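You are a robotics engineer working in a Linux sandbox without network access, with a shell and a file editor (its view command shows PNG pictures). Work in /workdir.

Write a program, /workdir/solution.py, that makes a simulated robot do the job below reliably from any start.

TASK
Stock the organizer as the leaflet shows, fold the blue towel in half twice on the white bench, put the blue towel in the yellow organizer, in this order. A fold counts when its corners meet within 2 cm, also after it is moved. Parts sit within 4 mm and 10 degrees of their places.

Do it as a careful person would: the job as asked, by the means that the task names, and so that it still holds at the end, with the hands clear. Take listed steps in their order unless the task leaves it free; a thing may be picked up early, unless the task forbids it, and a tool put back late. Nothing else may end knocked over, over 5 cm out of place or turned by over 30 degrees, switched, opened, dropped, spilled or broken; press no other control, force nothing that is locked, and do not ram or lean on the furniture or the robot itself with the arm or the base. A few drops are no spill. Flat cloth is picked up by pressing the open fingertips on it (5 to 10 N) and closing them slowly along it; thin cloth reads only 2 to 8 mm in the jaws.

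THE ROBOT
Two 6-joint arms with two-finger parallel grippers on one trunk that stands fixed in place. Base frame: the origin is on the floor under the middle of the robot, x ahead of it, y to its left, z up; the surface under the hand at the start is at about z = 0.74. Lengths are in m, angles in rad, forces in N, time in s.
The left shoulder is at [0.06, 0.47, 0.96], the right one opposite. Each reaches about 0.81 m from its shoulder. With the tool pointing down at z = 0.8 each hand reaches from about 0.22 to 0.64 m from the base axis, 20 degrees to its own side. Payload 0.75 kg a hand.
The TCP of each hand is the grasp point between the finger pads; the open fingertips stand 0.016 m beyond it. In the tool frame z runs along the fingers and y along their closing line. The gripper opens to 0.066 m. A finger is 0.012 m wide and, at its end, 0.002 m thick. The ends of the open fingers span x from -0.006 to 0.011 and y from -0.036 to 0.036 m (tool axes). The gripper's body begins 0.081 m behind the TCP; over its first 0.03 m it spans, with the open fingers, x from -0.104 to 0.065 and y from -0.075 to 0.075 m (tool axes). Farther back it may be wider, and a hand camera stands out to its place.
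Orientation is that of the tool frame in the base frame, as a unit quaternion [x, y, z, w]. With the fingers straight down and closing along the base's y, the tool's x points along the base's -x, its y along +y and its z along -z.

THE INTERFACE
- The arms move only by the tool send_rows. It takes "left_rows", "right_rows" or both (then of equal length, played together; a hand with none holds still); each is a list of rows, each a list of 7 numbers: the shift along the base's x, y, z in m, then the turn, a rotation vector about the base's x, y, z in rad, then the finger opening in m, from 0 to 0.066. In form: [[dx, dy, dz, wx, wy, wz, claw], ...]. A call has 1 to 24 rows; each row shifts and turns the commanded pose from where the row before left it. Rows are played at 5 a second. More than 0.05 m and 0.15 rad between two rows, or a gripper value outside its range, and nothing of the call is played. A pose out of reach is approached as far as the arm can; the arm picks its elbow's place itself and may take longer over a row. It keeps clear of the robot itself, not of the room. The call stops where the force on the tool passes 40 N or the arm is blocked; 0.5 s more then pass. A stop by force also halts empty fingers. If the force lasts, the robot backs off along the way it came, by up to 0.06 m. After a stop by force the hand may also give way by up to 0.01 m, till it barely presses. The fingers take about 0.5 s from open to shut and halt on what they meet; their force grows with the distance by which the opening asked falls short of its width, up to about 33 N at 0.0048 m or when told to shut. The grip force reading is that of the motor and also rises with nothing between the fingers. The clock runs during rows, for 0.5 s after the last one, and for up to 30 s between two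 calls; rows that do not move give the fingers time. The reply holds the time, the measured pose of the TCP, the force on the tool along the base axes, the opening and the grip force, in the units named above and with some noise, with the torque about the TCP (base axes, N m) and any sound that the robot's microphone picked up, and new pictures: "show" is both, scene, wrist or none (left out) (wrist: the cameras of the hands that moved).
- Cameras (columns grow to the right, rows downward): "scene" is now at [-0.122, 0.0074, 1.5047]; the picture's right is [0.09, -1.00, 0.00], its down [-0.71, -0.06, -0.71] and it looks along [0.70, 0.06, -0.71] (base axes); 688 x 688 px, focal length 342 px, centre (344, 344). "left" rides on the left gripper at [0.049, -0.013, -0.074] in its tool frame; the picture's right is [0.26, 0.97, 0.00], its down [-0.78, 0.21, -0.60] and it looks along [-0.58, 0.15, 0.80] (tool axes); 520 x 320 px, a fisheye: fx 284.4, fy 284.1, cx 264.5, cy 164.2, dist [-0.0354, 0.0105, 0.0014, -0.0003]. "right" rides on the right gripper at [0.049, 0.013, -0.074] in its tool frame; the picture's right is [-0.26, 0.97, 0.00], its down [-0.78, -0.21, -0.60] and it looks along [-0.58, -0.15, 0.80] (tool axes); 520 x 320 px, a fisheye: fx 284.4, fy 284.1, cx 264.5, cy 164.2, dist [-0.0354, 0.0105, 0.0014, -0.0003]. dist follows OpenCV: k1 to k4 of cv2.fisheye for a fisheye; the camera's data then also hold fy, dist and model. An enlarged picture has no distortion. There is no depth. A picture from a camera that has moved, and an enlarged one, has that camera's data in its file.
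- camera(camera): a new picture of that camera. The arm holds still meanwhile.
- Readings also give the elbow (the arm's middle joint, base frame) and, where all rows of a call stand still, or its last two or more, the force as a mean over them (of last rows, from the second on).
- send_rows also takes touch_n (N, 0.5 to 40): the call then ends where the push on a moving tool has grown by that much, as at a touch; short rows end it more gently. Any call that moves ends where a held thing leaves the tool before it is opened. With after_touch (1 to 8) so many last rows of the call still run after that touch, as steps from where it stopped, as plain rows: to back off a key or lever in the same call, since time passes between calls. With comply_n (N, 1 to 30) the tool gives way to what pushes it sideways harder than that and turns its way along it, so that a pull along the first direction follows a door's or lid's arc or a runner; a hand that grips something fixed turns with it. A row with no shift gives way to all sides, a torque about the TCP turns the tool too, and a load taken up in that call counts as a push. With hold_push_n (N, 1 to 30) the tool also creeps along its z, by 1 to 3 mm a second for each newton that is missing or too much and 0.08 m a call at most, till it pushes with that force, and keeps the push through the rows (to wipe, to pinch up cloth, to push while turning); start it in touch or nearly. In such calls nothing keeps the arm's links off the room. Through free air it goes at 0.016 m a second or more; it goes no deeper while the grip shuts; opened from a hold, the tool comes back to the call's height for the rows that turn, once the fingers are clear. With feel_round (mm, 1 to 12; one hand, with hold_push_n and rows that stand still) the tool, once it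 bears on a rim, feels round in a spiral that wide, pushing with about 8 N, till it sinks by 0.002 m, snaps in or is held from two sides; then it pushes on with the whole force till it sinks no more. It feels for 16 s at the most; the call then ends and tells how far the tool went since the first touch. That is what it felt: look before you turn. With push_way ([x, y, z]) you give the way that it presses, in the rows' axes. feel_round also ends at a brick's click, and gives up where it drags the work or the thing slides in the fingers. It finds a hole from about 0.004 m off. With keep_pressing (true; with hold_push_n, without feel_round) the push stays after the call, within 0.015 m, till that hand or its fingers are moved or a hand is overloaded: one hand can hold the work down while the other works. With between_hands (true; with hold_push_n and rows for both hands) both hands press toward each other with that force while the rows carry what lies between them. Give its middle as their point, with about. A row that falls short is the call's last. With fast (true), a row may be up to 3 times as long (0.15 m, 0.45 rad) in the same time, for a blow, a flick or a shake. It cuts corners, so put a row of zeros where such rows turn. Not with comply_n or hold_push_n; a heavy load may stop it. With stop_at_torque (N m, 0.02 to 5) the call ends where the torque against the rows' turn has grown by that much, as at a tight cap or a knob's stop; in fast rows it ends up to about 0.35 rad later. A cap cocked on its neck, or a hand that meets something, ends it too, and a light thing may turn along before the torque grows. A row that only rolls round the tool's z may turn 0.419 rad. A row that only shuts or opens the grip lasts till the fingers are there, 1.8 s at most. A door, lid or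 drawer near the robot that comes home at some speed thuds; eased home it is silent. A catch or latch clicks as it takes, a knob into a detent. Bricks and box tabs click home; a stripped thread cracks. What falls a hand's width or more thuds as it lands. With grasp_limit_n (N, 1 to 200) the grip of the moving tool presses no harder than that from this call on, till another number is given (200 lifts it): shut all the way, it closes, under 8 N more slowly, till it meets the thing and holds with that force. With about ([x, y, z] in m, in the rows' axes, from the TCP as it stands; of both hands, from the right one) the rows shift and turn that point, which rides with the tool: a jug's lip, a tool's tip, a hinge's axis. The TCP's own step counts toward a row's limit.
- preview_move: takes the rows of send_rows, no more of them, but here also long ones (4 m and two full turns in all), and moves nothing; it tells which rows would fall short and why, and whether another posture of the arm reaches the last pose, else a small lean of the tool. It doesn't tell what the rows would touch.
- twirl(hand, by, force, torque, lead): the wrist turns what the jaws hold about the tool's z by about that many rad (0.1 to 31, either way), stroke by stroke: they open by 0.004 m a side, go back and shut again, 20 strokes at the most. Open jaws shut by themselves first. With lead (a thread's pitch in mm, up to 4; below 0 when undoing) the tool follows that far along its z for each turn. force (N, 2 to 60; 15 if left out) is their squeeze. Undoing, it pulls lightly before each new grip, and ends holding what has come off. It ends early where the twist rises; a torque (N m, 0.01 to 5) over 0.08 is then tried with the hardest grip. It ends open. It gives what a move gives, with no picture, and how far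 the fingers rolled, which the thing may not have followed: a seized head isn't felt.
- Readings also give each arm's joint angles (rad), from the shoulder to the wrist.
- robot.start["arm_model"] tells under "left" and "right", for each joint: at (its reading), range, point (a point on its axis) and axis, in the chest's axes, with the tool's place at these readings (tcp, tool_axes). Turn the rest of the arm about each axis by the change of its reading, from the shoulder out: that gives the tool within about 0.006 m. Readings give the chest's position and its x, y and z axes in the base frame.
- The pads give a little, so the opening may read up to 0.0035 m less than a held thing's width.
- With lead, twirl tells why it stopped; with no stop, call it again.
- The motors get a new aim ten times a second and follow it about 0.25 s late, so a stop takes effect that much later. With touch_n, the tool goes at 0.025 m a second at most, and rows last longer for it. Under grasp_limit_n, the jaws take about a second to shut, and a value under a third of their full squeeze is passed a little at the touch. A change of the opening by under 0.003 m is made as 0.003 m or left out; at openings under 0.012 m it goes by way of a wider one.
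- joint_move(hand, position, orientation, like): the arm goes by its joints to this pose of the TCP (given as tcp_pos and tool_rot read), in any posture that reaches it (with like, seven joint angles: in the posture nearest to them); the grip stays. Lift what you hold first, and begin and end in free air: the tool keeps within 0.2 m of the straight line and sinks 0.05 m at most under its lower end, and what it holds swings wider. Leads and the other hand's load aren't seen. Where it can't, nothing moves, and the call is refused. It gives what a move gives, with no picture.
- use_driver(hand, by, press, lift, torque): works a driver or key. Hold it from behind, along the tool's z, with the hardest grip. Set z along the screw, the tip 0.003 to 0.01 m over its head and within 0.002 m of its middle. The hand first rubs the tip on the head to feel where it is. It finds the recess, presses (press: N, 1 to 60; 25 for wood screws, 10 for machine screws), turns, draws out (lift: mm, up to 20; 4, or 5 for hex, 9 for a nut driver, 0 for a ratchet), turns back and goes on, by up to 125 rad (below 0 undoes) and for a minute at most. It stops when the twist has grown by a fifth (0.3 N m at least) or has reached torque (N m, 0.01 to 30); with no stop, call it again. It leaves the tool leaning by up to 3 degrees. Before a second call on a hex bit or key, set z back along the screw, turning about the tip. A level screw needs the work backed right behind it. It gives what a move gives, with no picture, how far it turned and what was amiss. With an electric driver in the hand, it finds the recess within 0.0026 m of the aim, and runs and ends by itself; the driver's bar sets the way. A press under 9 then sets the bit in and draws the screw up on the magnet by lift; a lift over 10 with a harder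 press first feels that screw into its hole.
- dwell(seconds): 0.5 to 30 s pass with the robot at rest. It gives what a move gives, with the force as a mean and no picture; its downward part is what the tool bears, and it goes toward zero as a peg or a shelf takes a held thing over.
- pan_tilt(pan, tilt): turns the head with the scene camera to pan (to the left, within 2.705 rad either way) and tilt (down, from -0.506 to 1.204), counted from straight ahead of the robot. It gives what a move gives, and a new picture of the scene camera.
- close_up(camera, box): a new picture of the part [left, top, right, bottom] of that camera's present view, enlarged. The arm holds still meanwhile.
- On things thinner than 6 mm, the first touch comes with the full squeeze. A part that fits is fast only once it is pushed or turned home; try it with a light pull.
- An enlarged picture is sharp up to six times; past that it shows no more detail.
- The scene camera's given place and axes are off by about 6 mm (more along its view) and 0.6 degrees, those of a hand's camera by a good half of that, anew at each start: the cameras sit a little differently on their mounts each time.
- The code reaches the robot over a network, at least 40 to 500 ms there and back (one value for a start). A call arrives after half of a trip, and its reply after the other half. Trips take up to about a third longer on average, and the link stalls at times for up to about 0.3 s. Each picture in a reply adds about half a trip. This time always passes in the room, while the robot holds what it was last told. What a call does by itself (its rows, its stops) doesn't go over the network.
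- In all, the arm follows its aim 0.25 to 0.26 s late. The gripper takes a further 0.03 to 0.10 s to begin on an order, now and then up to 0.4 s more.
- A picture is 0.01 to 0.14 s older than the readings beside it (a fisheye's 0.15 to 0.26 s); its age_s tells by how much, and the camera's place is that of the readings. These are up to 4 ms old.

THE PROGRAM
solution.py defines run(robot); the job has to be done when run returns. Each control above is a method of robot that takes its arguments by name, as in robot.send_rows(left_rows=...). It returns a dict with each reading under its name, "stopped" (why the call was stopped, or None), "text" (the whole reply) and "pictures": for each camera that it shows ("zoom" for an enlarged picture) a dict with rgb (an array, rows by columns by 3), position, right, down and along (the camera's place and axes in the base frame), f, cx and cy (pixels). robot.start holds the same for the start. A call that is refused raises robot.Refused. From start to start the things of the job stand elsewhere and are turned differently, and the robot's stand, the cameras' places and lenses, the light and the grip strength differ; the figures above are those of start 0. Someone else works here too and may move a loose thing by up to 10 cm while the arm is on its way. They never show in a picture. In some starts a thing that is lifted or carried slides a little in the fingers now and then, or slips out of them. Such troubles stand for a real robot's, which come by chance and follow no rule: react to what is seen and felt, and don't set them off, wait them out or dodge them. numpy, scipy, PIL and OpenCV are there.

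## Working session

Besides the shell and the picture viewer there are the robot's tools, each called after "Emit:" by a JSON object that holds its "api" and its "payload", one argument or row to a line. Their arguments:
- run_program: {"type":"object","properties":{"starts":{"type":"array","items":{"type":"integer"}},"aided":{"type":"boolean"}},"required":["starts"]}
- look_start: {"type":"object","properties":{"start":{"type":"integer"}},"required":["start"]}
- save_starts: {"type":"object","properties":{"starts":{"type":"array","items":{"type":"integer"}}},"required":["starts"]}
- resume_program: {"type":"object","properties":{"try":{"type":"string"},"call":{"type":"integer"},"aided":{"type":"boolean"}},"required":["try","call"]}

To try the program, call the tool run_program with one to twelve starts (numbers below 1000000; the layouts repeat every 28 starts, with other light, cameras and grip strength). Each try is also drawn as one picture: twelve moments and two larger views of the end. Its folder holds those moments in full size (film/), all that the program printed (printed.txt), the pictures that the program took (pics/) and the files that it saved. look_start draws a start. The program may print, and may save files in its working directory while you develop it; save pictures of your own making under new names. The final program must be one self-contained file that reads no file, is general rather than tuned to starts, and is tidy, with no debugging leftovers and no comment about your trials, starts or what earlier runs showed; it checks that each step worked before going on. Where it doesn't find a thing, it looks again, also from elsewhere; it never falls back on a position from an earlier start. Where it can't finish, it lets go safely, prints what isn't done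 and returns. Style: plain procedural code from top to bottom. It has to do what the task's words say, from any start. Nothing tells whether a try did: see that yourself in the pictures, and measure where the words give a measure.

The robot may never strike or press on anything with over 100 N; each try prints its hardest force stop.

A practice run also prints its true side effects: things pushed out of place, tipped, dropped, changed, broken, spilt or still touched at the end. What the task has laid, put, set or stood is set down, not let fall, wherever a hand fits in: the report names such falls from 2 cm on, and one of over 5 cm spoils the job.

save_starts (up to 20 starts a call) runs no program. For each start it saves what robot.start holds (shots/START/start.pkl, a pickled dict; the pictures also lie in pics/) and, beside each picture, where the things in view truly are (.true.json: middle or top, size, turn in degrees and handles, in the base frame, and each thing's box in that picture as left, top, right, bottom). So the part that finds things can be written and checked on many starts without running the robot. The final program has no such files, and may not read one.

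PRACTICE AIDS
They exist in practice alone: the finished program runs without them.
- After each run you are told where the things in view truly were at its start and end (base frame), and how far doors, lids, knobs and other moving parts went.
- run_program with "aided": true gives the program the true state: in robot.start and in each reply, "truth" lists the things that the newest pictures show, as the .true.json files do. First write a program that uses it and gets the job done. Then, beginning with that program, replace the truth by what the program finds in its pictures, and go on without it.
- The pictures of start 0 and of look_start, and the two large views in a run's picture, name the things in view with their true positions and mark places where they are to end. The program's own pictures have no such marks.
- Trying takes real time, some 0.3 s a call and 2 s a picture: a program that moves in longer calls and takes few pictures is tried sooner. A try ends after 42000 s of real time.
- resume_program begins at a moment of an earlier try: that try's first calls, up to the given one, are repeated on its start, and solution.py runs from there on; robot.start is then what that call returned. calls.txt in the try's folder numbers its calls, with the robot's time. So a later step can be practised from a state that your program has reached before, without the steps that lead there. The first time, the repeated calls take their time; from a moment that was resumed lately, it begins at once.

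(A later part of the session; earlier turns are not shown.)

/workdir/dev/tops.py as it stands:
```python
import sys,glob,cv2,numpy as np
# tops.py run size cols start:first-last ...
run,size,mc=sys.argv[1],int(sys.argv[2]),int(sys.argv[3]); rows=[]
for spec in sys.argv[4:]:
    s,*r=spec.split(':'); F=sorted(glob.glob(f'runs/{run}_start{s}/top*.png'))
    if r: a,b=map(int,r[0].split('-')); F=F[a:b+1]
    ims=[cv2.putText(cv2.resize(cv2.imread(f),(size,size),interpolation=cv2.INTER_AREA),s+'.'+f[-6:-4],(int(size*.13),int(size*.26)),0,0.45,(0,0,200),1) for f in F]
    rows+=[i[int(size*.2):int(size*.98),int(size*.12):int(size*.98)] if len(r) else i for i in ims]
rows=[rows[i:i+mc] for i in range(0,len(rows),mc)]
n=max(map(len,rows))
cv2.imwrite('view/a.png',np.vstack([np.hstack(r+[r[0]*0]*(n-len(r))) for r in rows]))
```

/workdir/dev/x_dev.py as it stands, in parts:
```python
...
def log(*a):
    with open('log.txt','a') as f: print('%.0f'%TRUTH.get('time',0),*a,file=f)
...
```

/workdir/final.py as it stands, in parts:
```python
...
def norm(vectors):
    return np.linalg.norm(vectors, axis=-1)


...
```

View /workdir/view/a.png

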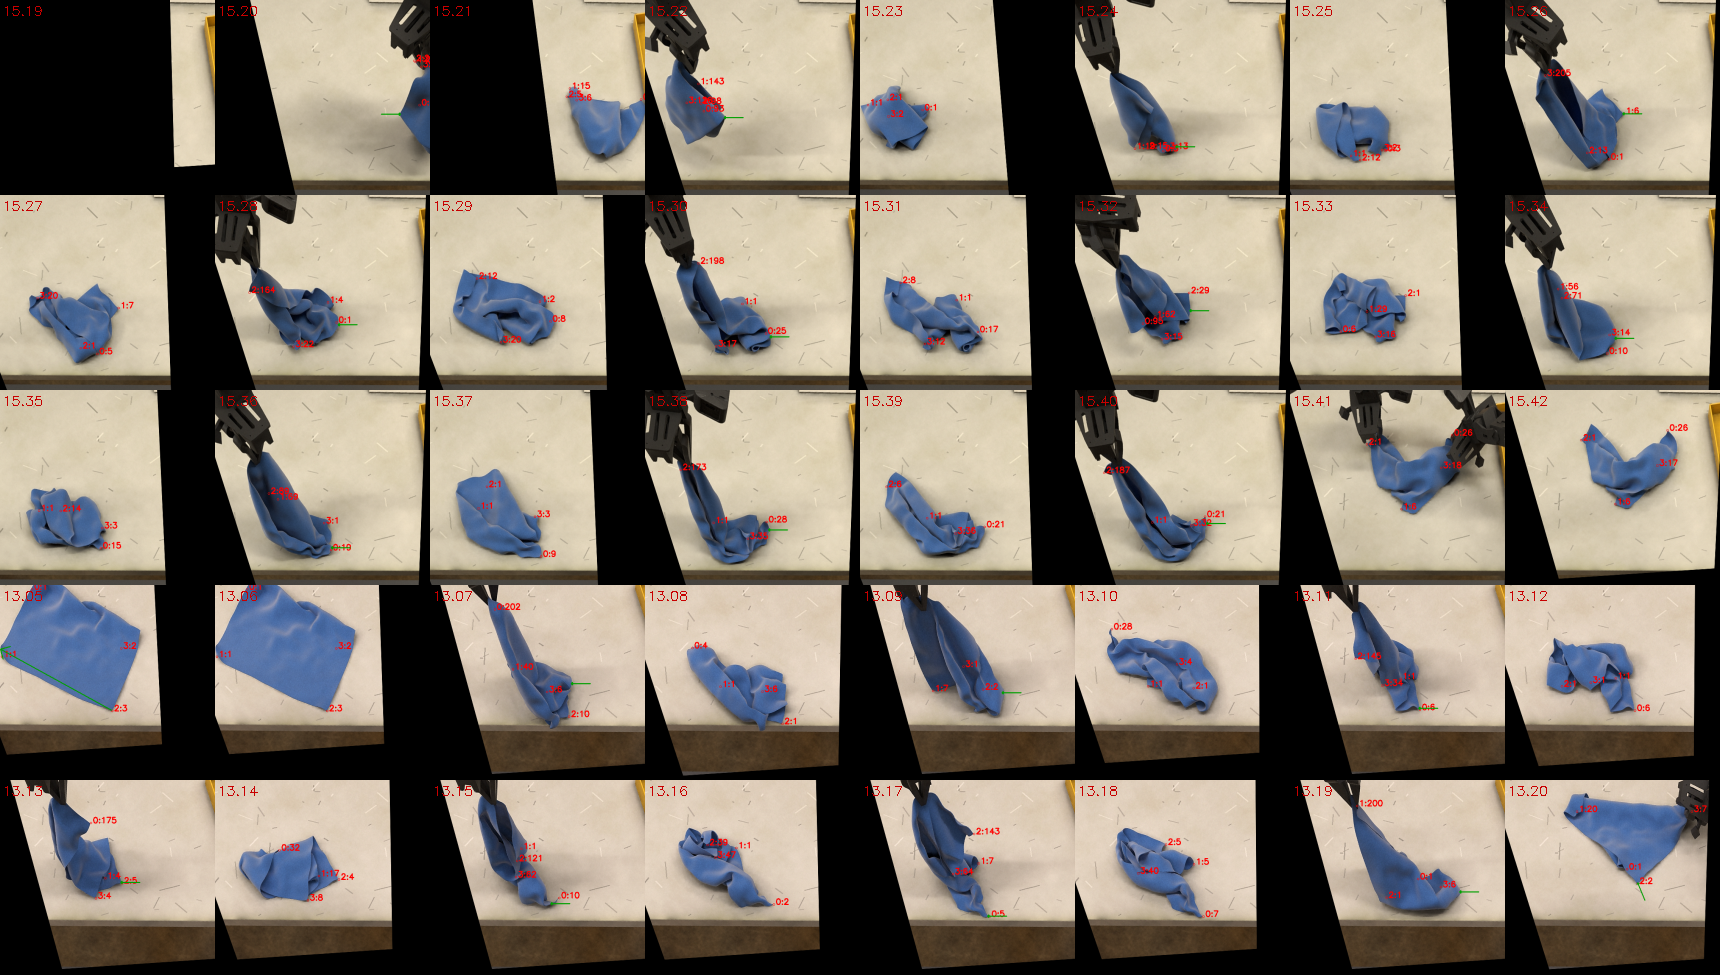

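```bash
cd /workdir; cat > dev/ts.py <<'EOF'
import sys,glob,re,numpy as np
for d in sorted(glob.glob(f'/workdir/runs/{sys.argv[1]}_start*'),key=lambda d:int(d.split('start')[-1])):
    print('==',d.split('start')[-1]); L=open(d+'/log.txt').read().split('\n'); k=0; out=''
    for l in L:
        w=l.split()
        if len(w)<3: continue
        if w[1]=='TOP':
            if w[3] in('pair','hang'): out+='\n' if out else ''
            out+=' %s:%s'%(w[2],w[3])+(w[4] if w[3] in('pair','laid') else '')
        if w[1]=='taut' and 'c' in l:
            c=re.findall(r'c(\d)\[([-\d,]+)\]',l); out+=' <t%d %s %s>'%(k,w[2][1:-1],' '.join('c%s:%d'%(a,np.linalg.norm(eval(b))) for a,b in c)); k+=1
    print(out)
EOF
python3 dev/ts.py 122
```

```text
== 1
 0:drag
 1:pair0.26 <t0 312 c0:6 c3:90> 2:laid299
 3:pair0.77 <t1 312 c1:19 c2:2> 4:laid337 5:end <t2 290 c3:16 c2:2> 6:laid298 7:fold 8:F1 9:turned 10:F2 11:staged 12:T 13:T
 14:hang 15:end
 16:hang 17:end <t3 385 c1:17 c3:35> 18:end <t4 272 c2:19 c3:35> 19:laid298 20:fold 21:F1 22:turned 23:F2
 24:hang 25:end <t5 388 c0:35 c2:27> 26:end <t6 269 c3:15 c2:26> 27:laid291 28:fold 29:F1 30:turned 31:F2 32:staged 33:T
== 4
 0:drag 1:drag
 2:pair0.24 <t0 253 c2:53 c1:30> 3:laid327 4:end <t1 222 c0:10 c1:26> 5:laid291 6:fold 7:F1 8:turned 9:F2 10:staged 11:T
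 12:hang 13:end
 14:hang 15:end <t2 265 c2:54 c0:38> 16:laid196
 17:hang 18:end <t3 382 c2:4 c0:53> 19:end <t4 299 c3:24 c0:42> 20:laid296
 21:pair0.66 <t5 286 c2:7 c1:19> 22:laid290
 23:pair0.42 <t6 258 c3:25 c0:29> 24:laid300
 25:pair0.87 <t7 286 c2:16 c1:21> 26:laid287
 27:pair0.65 <t8 250 c3:15 c0:25> 28:laid300 29:fold 30:F1
 31:pair0.73 <t9 275 c2:35 c1:14> 32:laid324 33:end <t10 213 c0:19 c1:18> 34:laid206
 35:hang 36:end <t11 382 c3:16 c1:15> 37:end <t12 252 c0:10 c1:23> 38:laid299 39:fold 40:F1 41:turned 42:F2
 43:hang
== 6
 0:drag
 1:pair0.29 <t0 273 c3:9 c2:5> 2:laid294 3:pull 4:fold 5:F1 6:turned 7:F2 8:staged 9:T 10:T 11:T 12:T 13:T 14:T 15:T 16:T
 17:hang 18:end
 19:hang 20:end <t1 340 c2:68 c0:15> 21:end <t2 303 c3:8 c0:25> 22:laid186
 23:pair0.37 <t3 321 c2:5 c0:31> 24:laid291
 25:hang 26:end <t4 378 c0:14 c2:5> 27:end <t5 241 c3:5 c2:4> 28:laid292 29:pull 30:pull 31:drag
 32:pair0.61
 33:pair0.28
 34:pair0.13 <t6 272 c0:22 c1:24> 35:laid294 36:pull 37:fold 38:F1
 39:pair0.64 <t7 250 c3:19 c2:29> 40:laid185
 41:hang 42:end <t8 377 c1:2 c3:78> 43:end <t9 192 c2:13 c3:73> 44:laid222 45:pull 46:pull 47:drag 48:drag
 49:pair0.12
== 8
 0:drag
 1:pair0.33 <t0 258 c3:10 c2:25> 2:laid292 3:fold 4:F1 5:turned 6:F2 7:staged 8:T
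 9:hang 10:end
 11:hang 12:end <t1 296 c3:75 c1:37> 13:laid259
 14:hang 15:end <t2 378 c0:6 c2:29> 16:end <t3 275 c3:21 c2:37> 17:laid293
 18:pair0.92 <t4 269 c0:4 c1:3> 19:laid296 20:fold 21:F1 22:turned 23:F2 24:staged 25:T
 26:hang 27:end
 28:hang 29:end
 30:hang 31:end
 32:hang 33:end <t5 353 c3:126 c1:31> 34:end <t6 239 c0:21 c1:31> 35:laid293 36:fold 37:F1
 38:pair0.60 <t7 246 c3:24 c2:34> 39:laid294 40:fold 41:F1 42:turned 43:F2
 44:hang
== 9
 0:drag
 1:pair0.40 <t0 286 c2:27 c1:32> 2:laid332 3:end <t1 210 c0:18 c1:29> 4:laid255 5:pull
 6:pair0.75 <t2 226 c3:18 c2:32> 7:laid258 8:pull 9:pull
 10:pair0.55 <t3 227 c0:11 c1:24> 11:laid253 12:pull 13:drag
 14:hang 15:end <t4 369 c2:24 c0:5> 16:end <t5 272 c3:2 c0:3> 17:laid258 18:drag 19:drag 20:pull
 21:hang 22:end <t6 381 c2:9 c0:37> 23:end <t7 197 c1:27 c0:31> 24:laid250 25:pull
 26:pair0.37 <t8 232 c2:4 c3:28> 27:laid257 28:pull 29:pull 30:drag 31:drag
 32:hang 33:end <t9 379 c2:17 c0:41> 34:end 35:end <t10 378 c2:4 c0:42> 36:end 37:end <t11 299 c2:72 c0:42> 38:laid235
 39:hang 40:end <t12 370 c1:34 c3:16> 41:end
== 11
 0:drag
 1:pair0.56 <t0 310 c3:2 c0:36> 2:laid321 3:end <t1 310 c2:3 c0:36> 4:laid246
 5:pair0.33 <t2 302 c2:15 c1:19> 6:laid333 7:end <t3 257 c0:14 c1:22> 8:laid258
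 9:pair0.32 <t4 230 c3:18 c2:28> 10:laid294 11:fold 12:F1 13:turned 14:F2
 15:hang 16:end <t5 389 c1:9 c3:17> 17:end <t6 273 c2:5 c3:24> 18:laid299 19:fold 20:F1 21:turned 22:F2
 23:hang 24:end <t7 383 c0:28 c2:32> 25:end <t8 316 c1:5 c2:30> 26:laid259 27:drag 28:drag
 29:pair0.36 <t9 293 c0:22 c3:15> 30:laid333 31:end <t10 221 c2:19 c3:15> 32:laid200 33:drag 34:drag
 35:hang 36:end <t11 369 c2:18 c0:35> 37:end <t12 263 c1:19 c0:46> 38:laid266
== 13
 0:drag
 1:pair0.21 <t0 310 c0:38 c2:12> 2:laid210 3:drag 4:drag
 5:pair0.19
 6:hang 7:end
 8:hang 9:end
 10:hang 11:end
 12:hang 13:end
 14:hang 15:end
 16:hang 17:end
 18:hang 19:end <t1 373 c1:3 c3:47> 20:end <t2 216 c2:17 c3:55> 21:laid292 22:fold 23:F1
 24:pair0.84 <t3 318 c2:8 c0:26> 25:laid185 26:drag 27:pull
 28:pair0.39 <t4 305 c3:2 c0:10> 29:laid333 30:end <t5 270 c1:15 c0:10> 31:laid297 32:fold 33:F1 34:turned 35:F2 36:staged 37:T
== 15
 0:drag
 1:pair0.45 <t0 313 c3:2 c0:45> 2:laid333 3:end 4:end <t1 376 c2:29 c0:55> 5:end <t2 311 c3:1 c0:55> 6:laid89
 7:hang 8:end <t3 390 c3:9 c1:54> 9:end <t4 210 c0:17 c1:50> 10:laid287
 11:pair0.58 <t5 282 c3:16 c2:6> 12:laid304 13:fold 14:F1 15:turned 16:F2 17:staged 18:T
 19:hang 20:end
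 21:hang 22:end
 23:hang 24:end
 25:hang 26:end
 27:hang 28:end
 29:hang 30:end
 31:hang 32:end
 33:hang 34:end
 35:hang 36:end
 37:hang 38:end
 39:hang 40:end <t6 188 c2:38 c0:21> 41:laid199
 42:hang 43:end <t7 388 c0:367 c0:37> 44:end <t8 387 c2:3 c0:38> 45:end <t9 296 c3:12 c0:10> 46:laid270
 47:pair0.31 <t10 246 c2:6 c1:41> 48:laid275
 49:pair0.49
== 20
 0:drag
 1:pair0.22 <t0 256 c3:1 c2:29> 2:laid300 3:fold 4:F1 5:turned 6:F2
 7:hang 8:end <t1 379 c1:0 c3:9> 9:end <t2 274 c2:4 c3:15> 10:laid299 11:pull
 12:pair0.51 <t3 256 c1:16 c0:14> 13:laid296 14:fold 15:F1 16:turned 17:F2
 18:hang 19:end <t4 387 c3:15 c1:9> 20:end <t5 270 c0:16 c1:11> 21:laid296 22:pull 23:fold 24:F1
 25:pair0.73 <t6 251 c3:22 c2:29> 26:laid297 27:fold 28:F1
 29:pair0.44 <t7 227 c0:38 c1:29> 30:laid291 31:fold 32:F1 33:turned 34:F2
 35:hang 36:end
 37:hang 38:end <t8 258 c0:100 c1:13> 39:laid247
 40:hang 41:end 42:end <t9 384 c0:7 c2:32> 43:end <t10 268 c3:23 c2:31> 44:laid295 45:fold 46:F1 47:turned
== 21
 0:drag
 1:pair0.25 2:drag 3:drag
 4:pair0.12 <t0 229 c0:5 c1:30> 5:laid236 6:pull 7:pull
 8:pair0.56 <t1 204 c3:20 c2:25> 9:laid256 10:pull
 11:pair0.79 <t2 236 c0:5 c1:24> 12:laid240 13:pull 14:pull
 15:hang 16:end <t3 353 c3:20 c1:34> 17:end <t4 263 c2:3 c1:34> 18:laid267
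 19:pair0.77 <t5 243 c3:2 c0:50> 20:laid265
 21:pair0.93 <t6 241 c2:5 c1:61> 22:laid329 23:end 24:end <t7 360 c3:42 c1:67> 25:end <t8 282 c0:3 c1:61> 26:laid259 27:pull
 28:pair0.93 <t9 269 c3:18 c2:2> 29:laid297 30:pull 31:fold 32:F1 33:turned 34:F2
 35:hang 36:end <t10 328 c0:2 c2:105> 37:laid288
 38:pair0.31 <t11 284 c1:3 c3:24> 39:laid172 40:pull 41:drag 42:drag
 43:hang 44:end
== 24
 0:pull 1:pull
 2:pair0.64 <t0 309 c1:33 c2:4> 3:laid330 4:end <t1 314 c3:21 c3:313> 5:end <t2 378 c3:20 c1:5> 6:end <t3 269 c0:18 c1:5> 7:laid291 8:fold 9:F1 10:turned 11:F2 12:staged 13:T
 14:hang 15:end
 16:hang 17:end <t4 334 c2:85 c0:21> 18:end <t5 250 c1:20 c0:20> 19:laid291 20:fold 21:F1
 22:pair0.64 <t6 269 c2:34 c3:18> 23:laid292 24:fold 25:F1
 26:hang 27:end <t7 384 c0:33 c2:19> 28:end <t8 247 c3:3 c2:20> 29:laid179
 30:pair0.49 <t9 271 c0:6 c1:4> 31:laid292 32:fold 33:F1 34:turned 35:F2 36:staged 37:T
== 26
 0:drag
 1:pair0.26 <t0 311 c3:1 c1:90> 2:laid213
 3:pair0.32 <t1 254 c2:5 c1:43> 4:laid279
 5:pair0.91 <t2 273 c3:2 c0:31> 6:laid265
 7:pair0.28 <t3 309 c3:18 c1:13> 8:laid195
 9:hang 10:end
 11:hang 12:end <t4 173 c0:79 c2:34> 13:laid175
 14:hang 15:end <t5 143 c0:73 c0:151> 16:end <t6 383 c0:74 c2:12> 17:end <t7 279 c3:16 c2:15> 18:laid297 19:fold 20:F1 21:turned 22:F2
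 23:hang 24:end
 25:hang 26:end <t8 379 c0:4 c2:17> 27:end <t9 268 c3:17 c2:17> 28:laid295 29:fold 30:F1
 31:pair0.51 <t10 253 c0:33 c2:6> 32:laid191 33:drag
 34:pair0.39 <t11 274 c0:27 c1:15> 35:laid297 36:fold 37:F1 38:turned 39:F2
 40:hang 41:end <t12 387 c2:34 c0:11> 42:end
```

```bash
cd /workdir; python3 dev/tops.py 122 300 7 9:2-13 9:17-20 9:24-31 21:5-14 21:18-21 21:26-31
```

```text
(no output)
```

View /workdir/view/a.png

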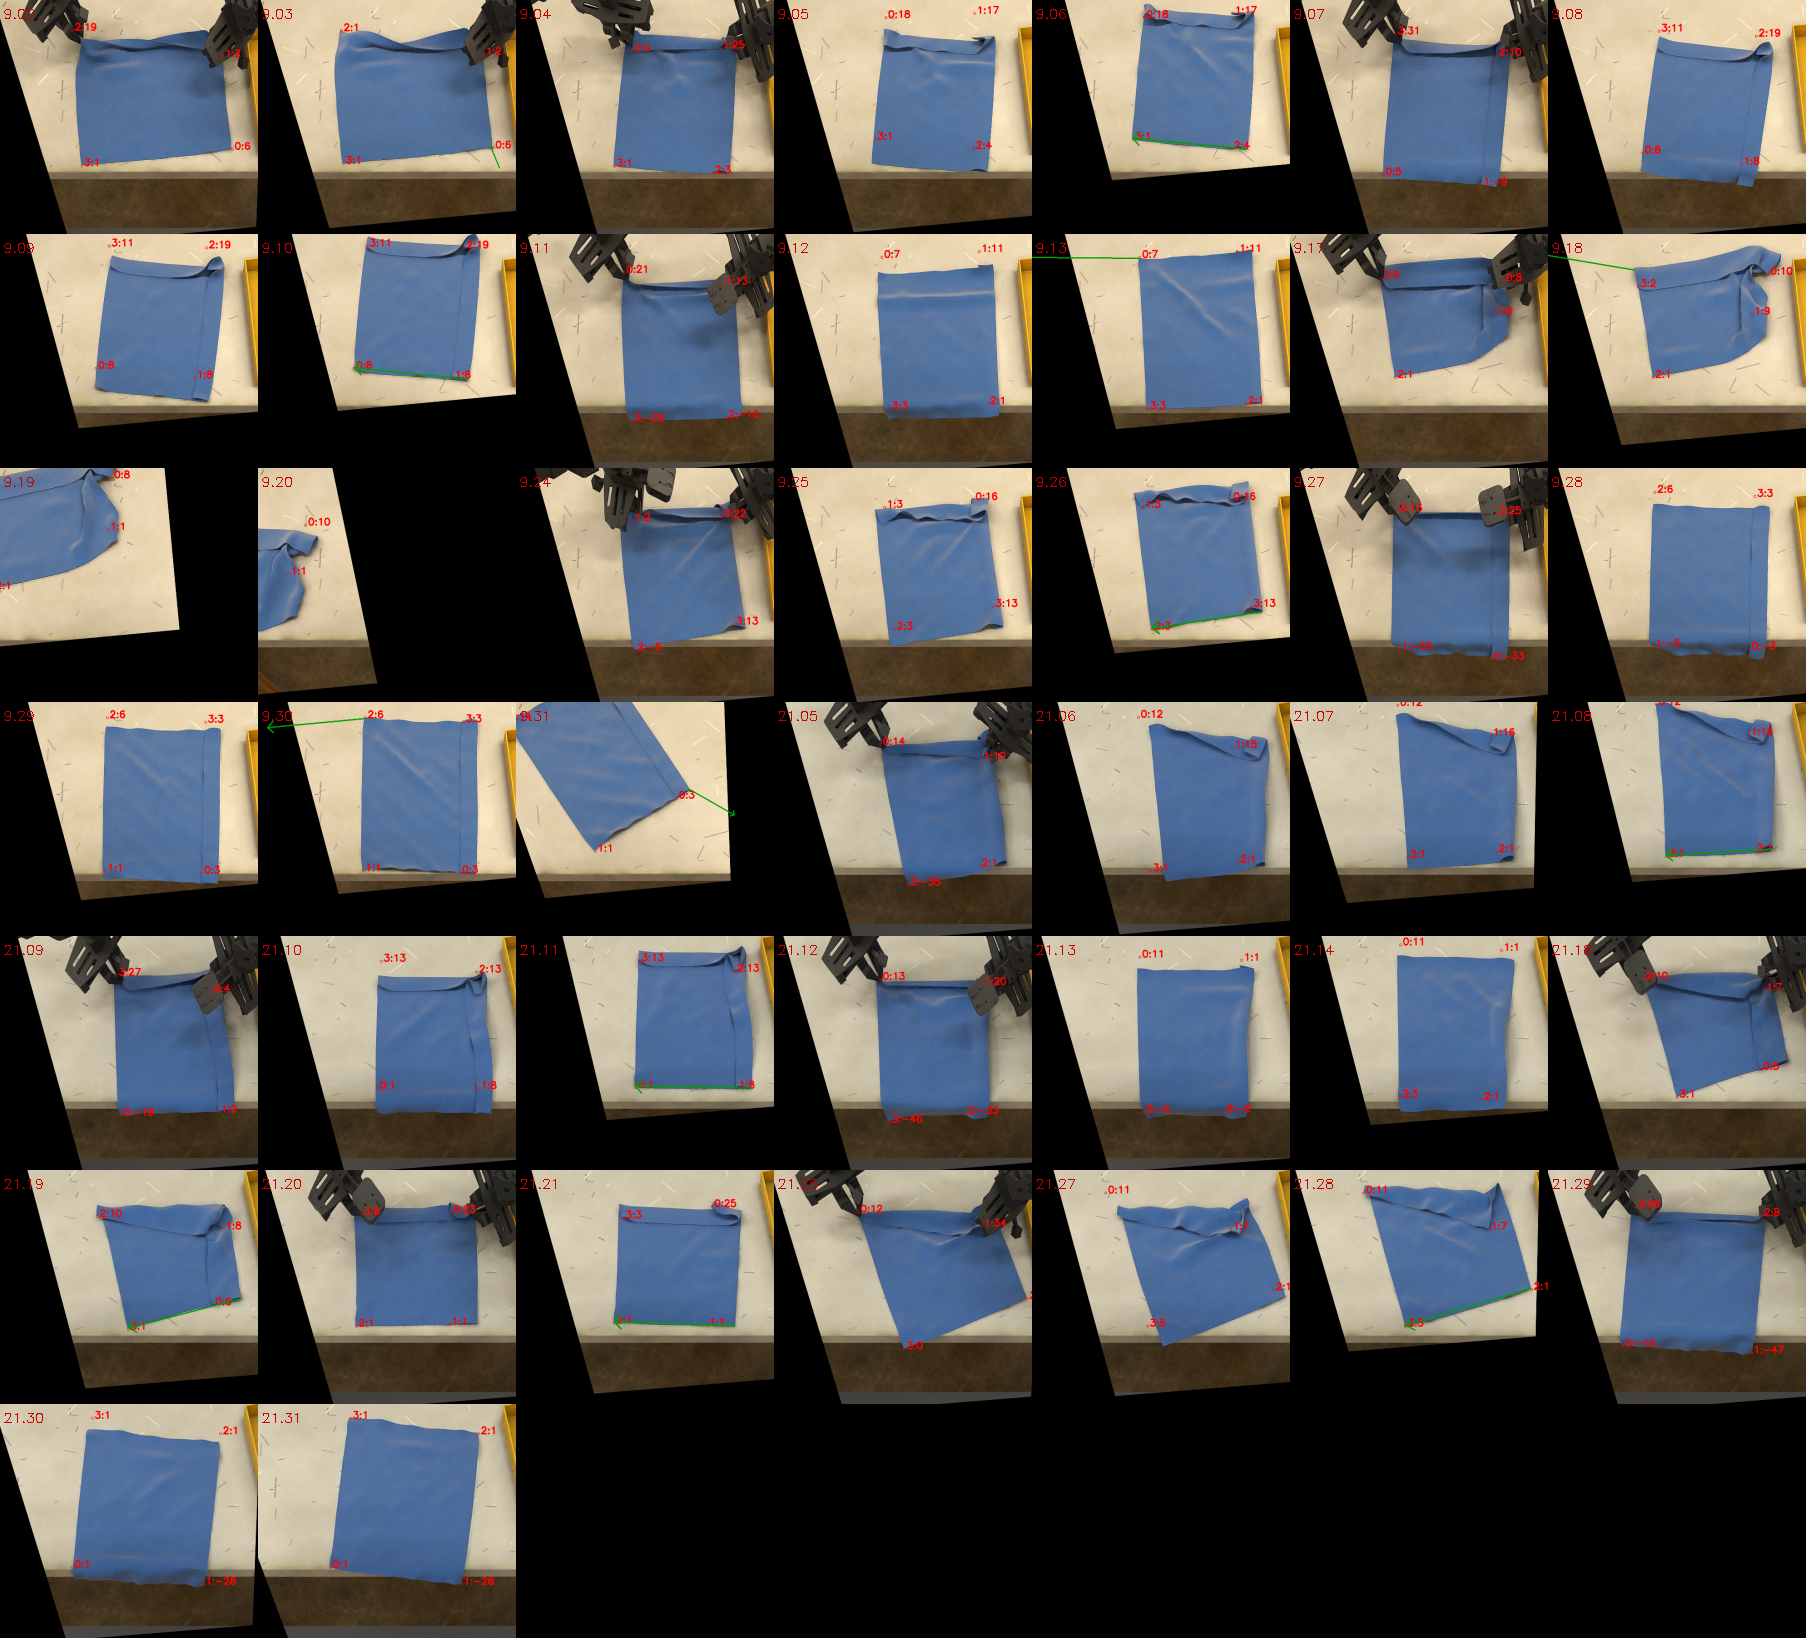

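```bash
cd /workdir; python3 dev/mm.py 122 6 320 9:taut:0,1,2,4,5,6,7 11:taut:0,1,2,3,4,9,10 4:taut:0,1,4,5,6,7,8,9,10 21:taut:0,3,4,5,6,8,9
```

```text
(no output)
```

View /workdir/view/a.png

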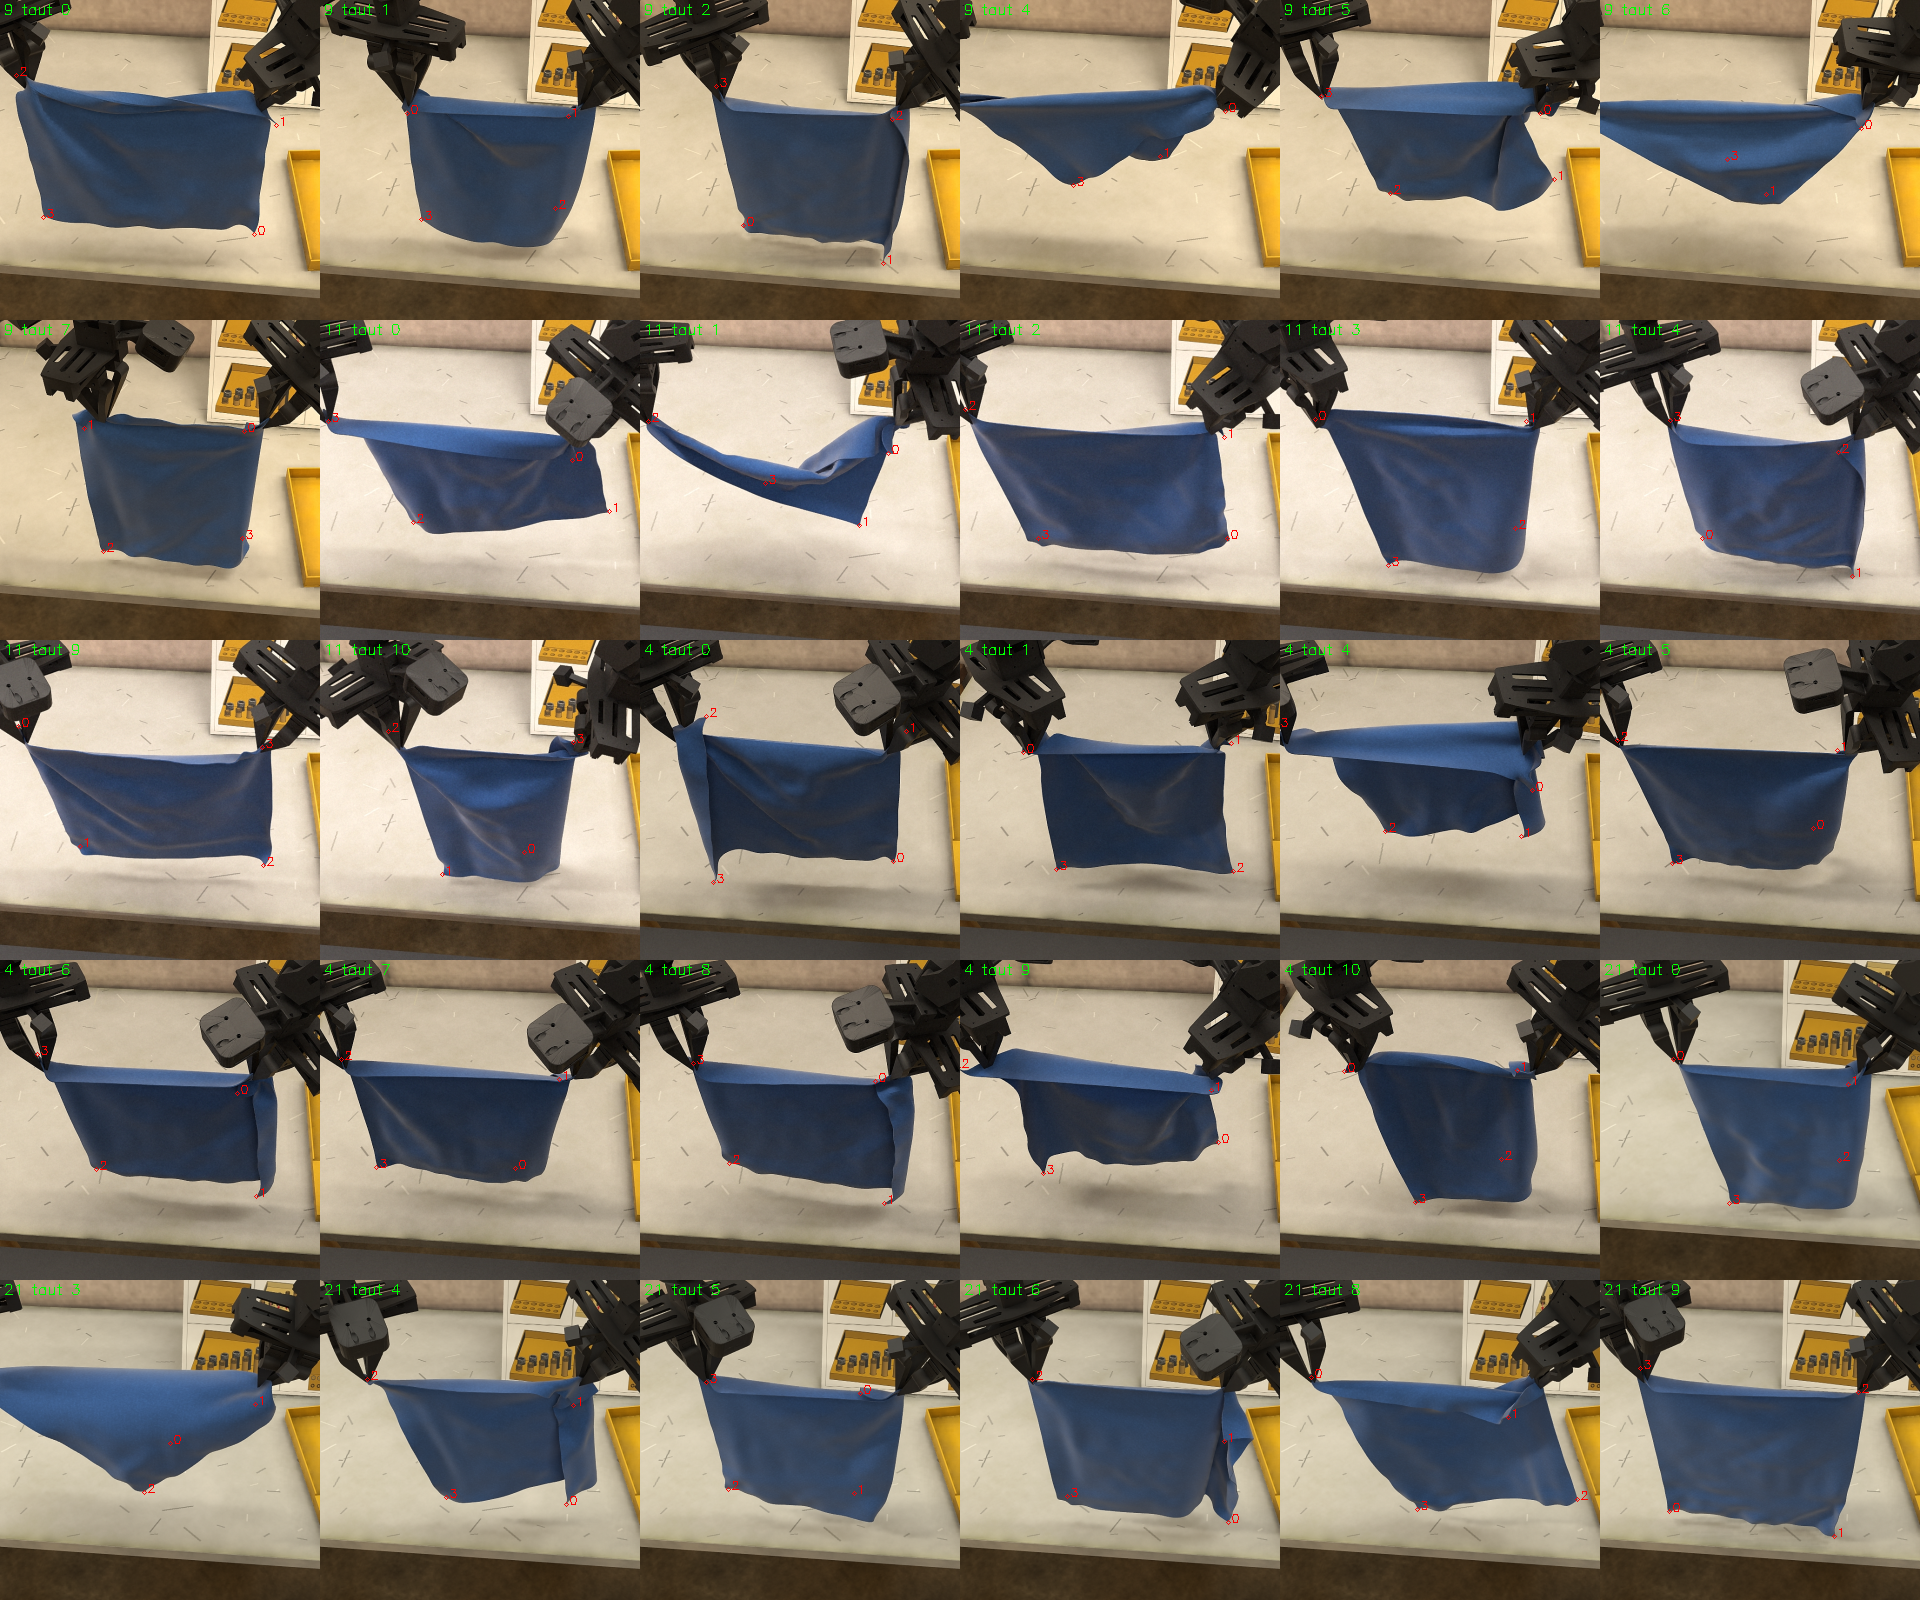

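```bash
cd /workdir; python3 dev/tops.py 122 300 7 4:18-35 6:20-35 8:15-18 15:8-11
```

```text
(no output)
```

View /workdir/view/a.png

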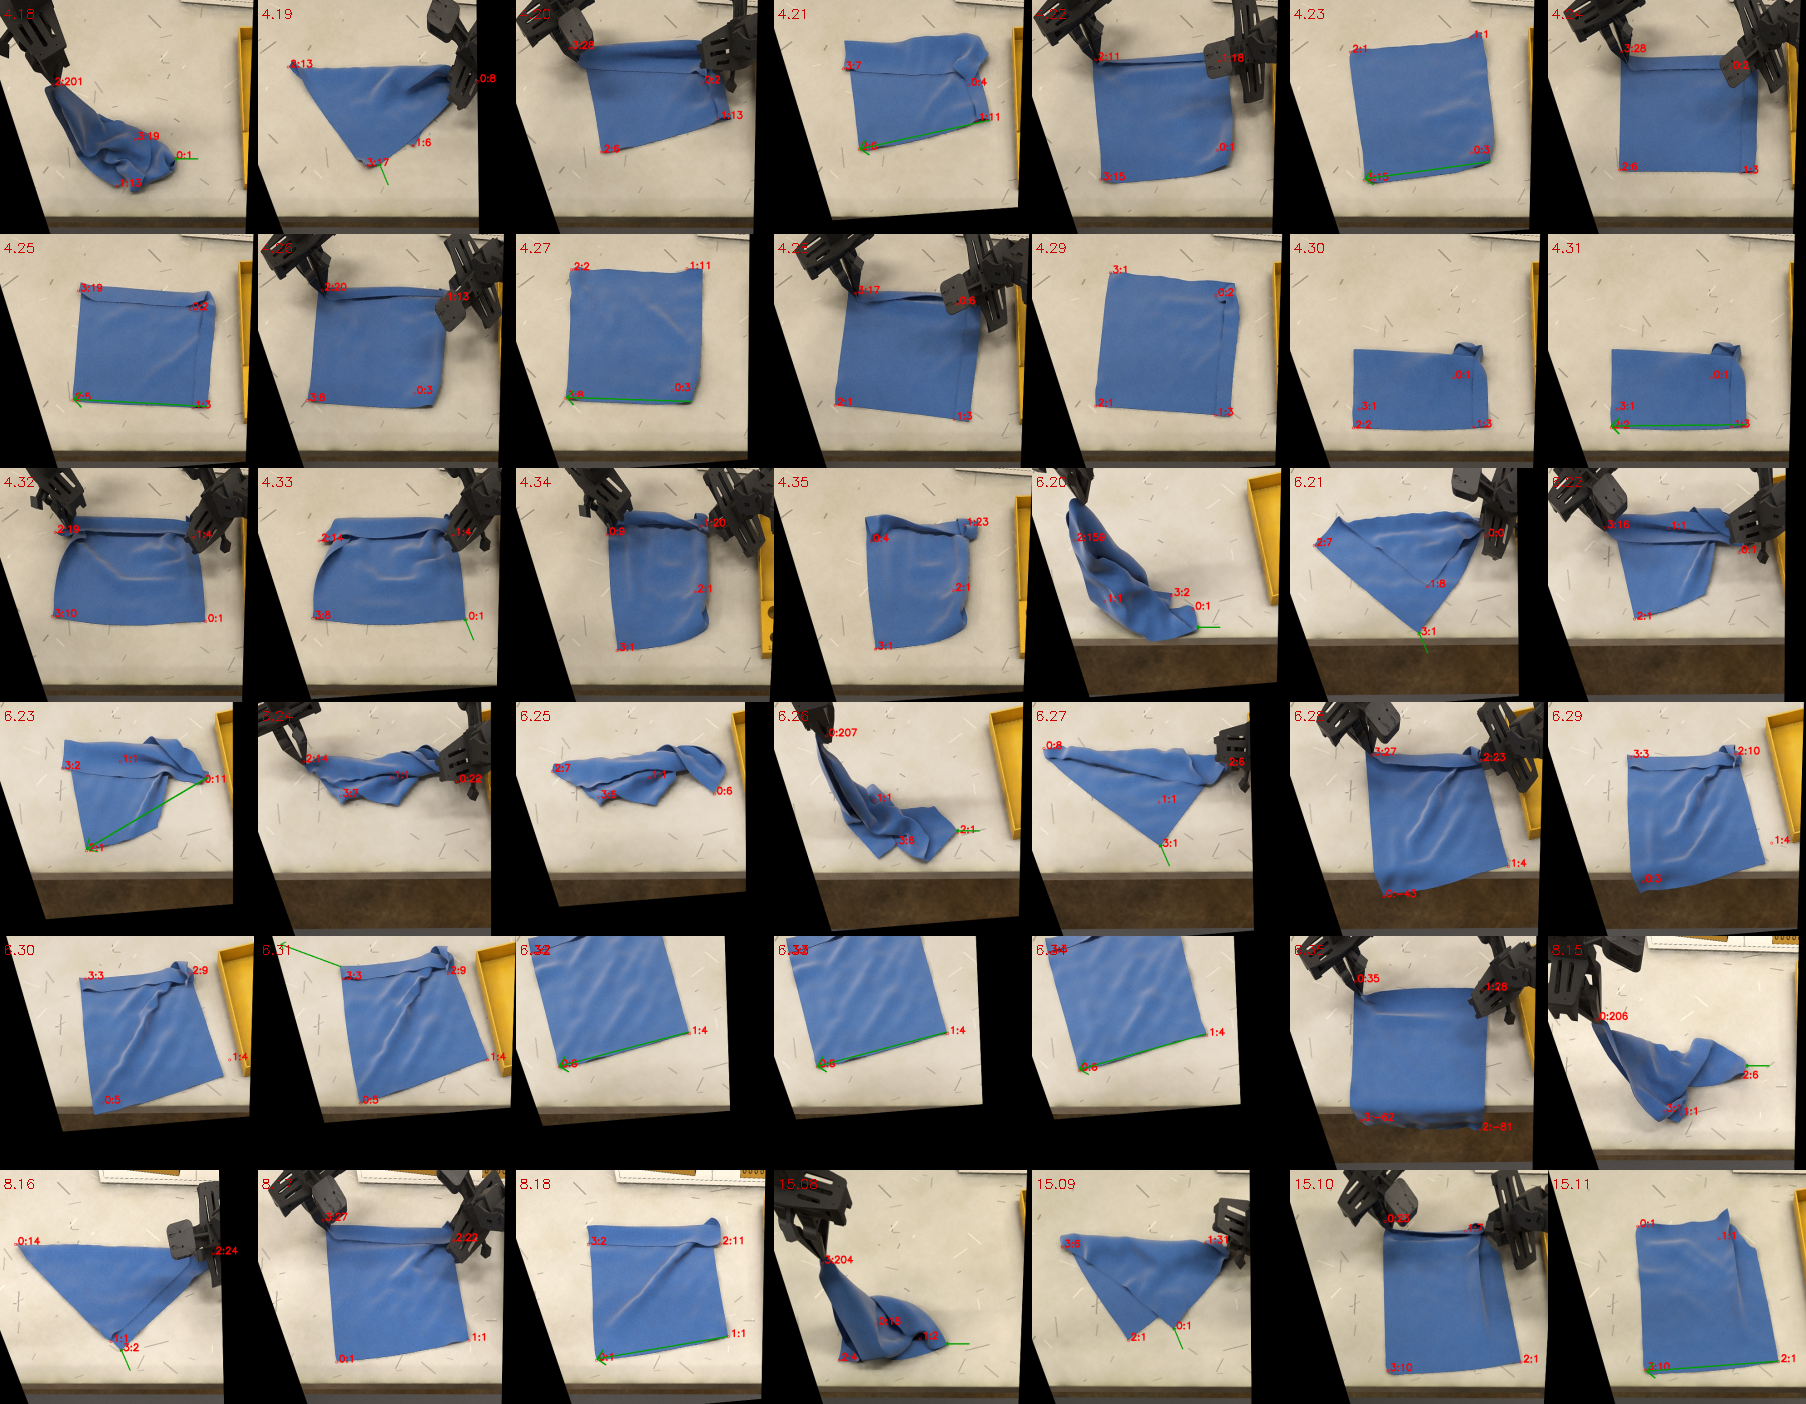

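```bash
cd /workdir; grep -n "def hang_taut\|def spread\|def lay_" -A14 dev/old_p5_073.py | head -90
```

```text
541:def lay_rest(robot, lying):
542-    """Lays what still hangs down behind the part that lies, and lets go."""
543-    for hand in ARM:
544-        if 'tip' in ARM[hand] and not holds_cloth(hand):
545-            let_go(robot, [hand])
546-    hands = [hand for hand in ARM if 'tip' in ARM[hand]]
547-    if len(hands) == 1:
548-        stand_aside(robot)
549-        hang_out(robot, hands[0])
550-    elif hands:
551-        x = min((fold_corner()[0] if lying is None else lying['right']['point'][0]) + 0.19, 0.6)
552-        lead_cloth(robot, {hand: [[x + more, tips(hand)[1], BENCH + z, ARM[hand]['yaw']] for more, z in ((-0.03, 0.08), (0, 0.02))]
553-                           for hand in hands})
554-        let_go(robot, hands)
555-
--
557:def spread_towel(robot, pair):
558-    """Hangs the towel from two corners and lays it down, so that its other two lie flat in front of the robot."""
559-    if not take_corner(robot, 'right', pair['right'], turn_for(pair)):
560-        return False
561-    if not take_corner(robot, 'left', pair['left'], turn_for(pair)):
562-        smooth_out(robot, ['right'])
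563-        return False
564-    width = np.clip(norm(tips('left') - tips('right')) - 0.004, 0.24, 0.3)
565-    lay_rest(robot, hang_and_lay(robot, width, 0.3 if width > 0.285 else 0.315, fold_corner()[1] + 0.02 + width / 2))
566-    return True
```

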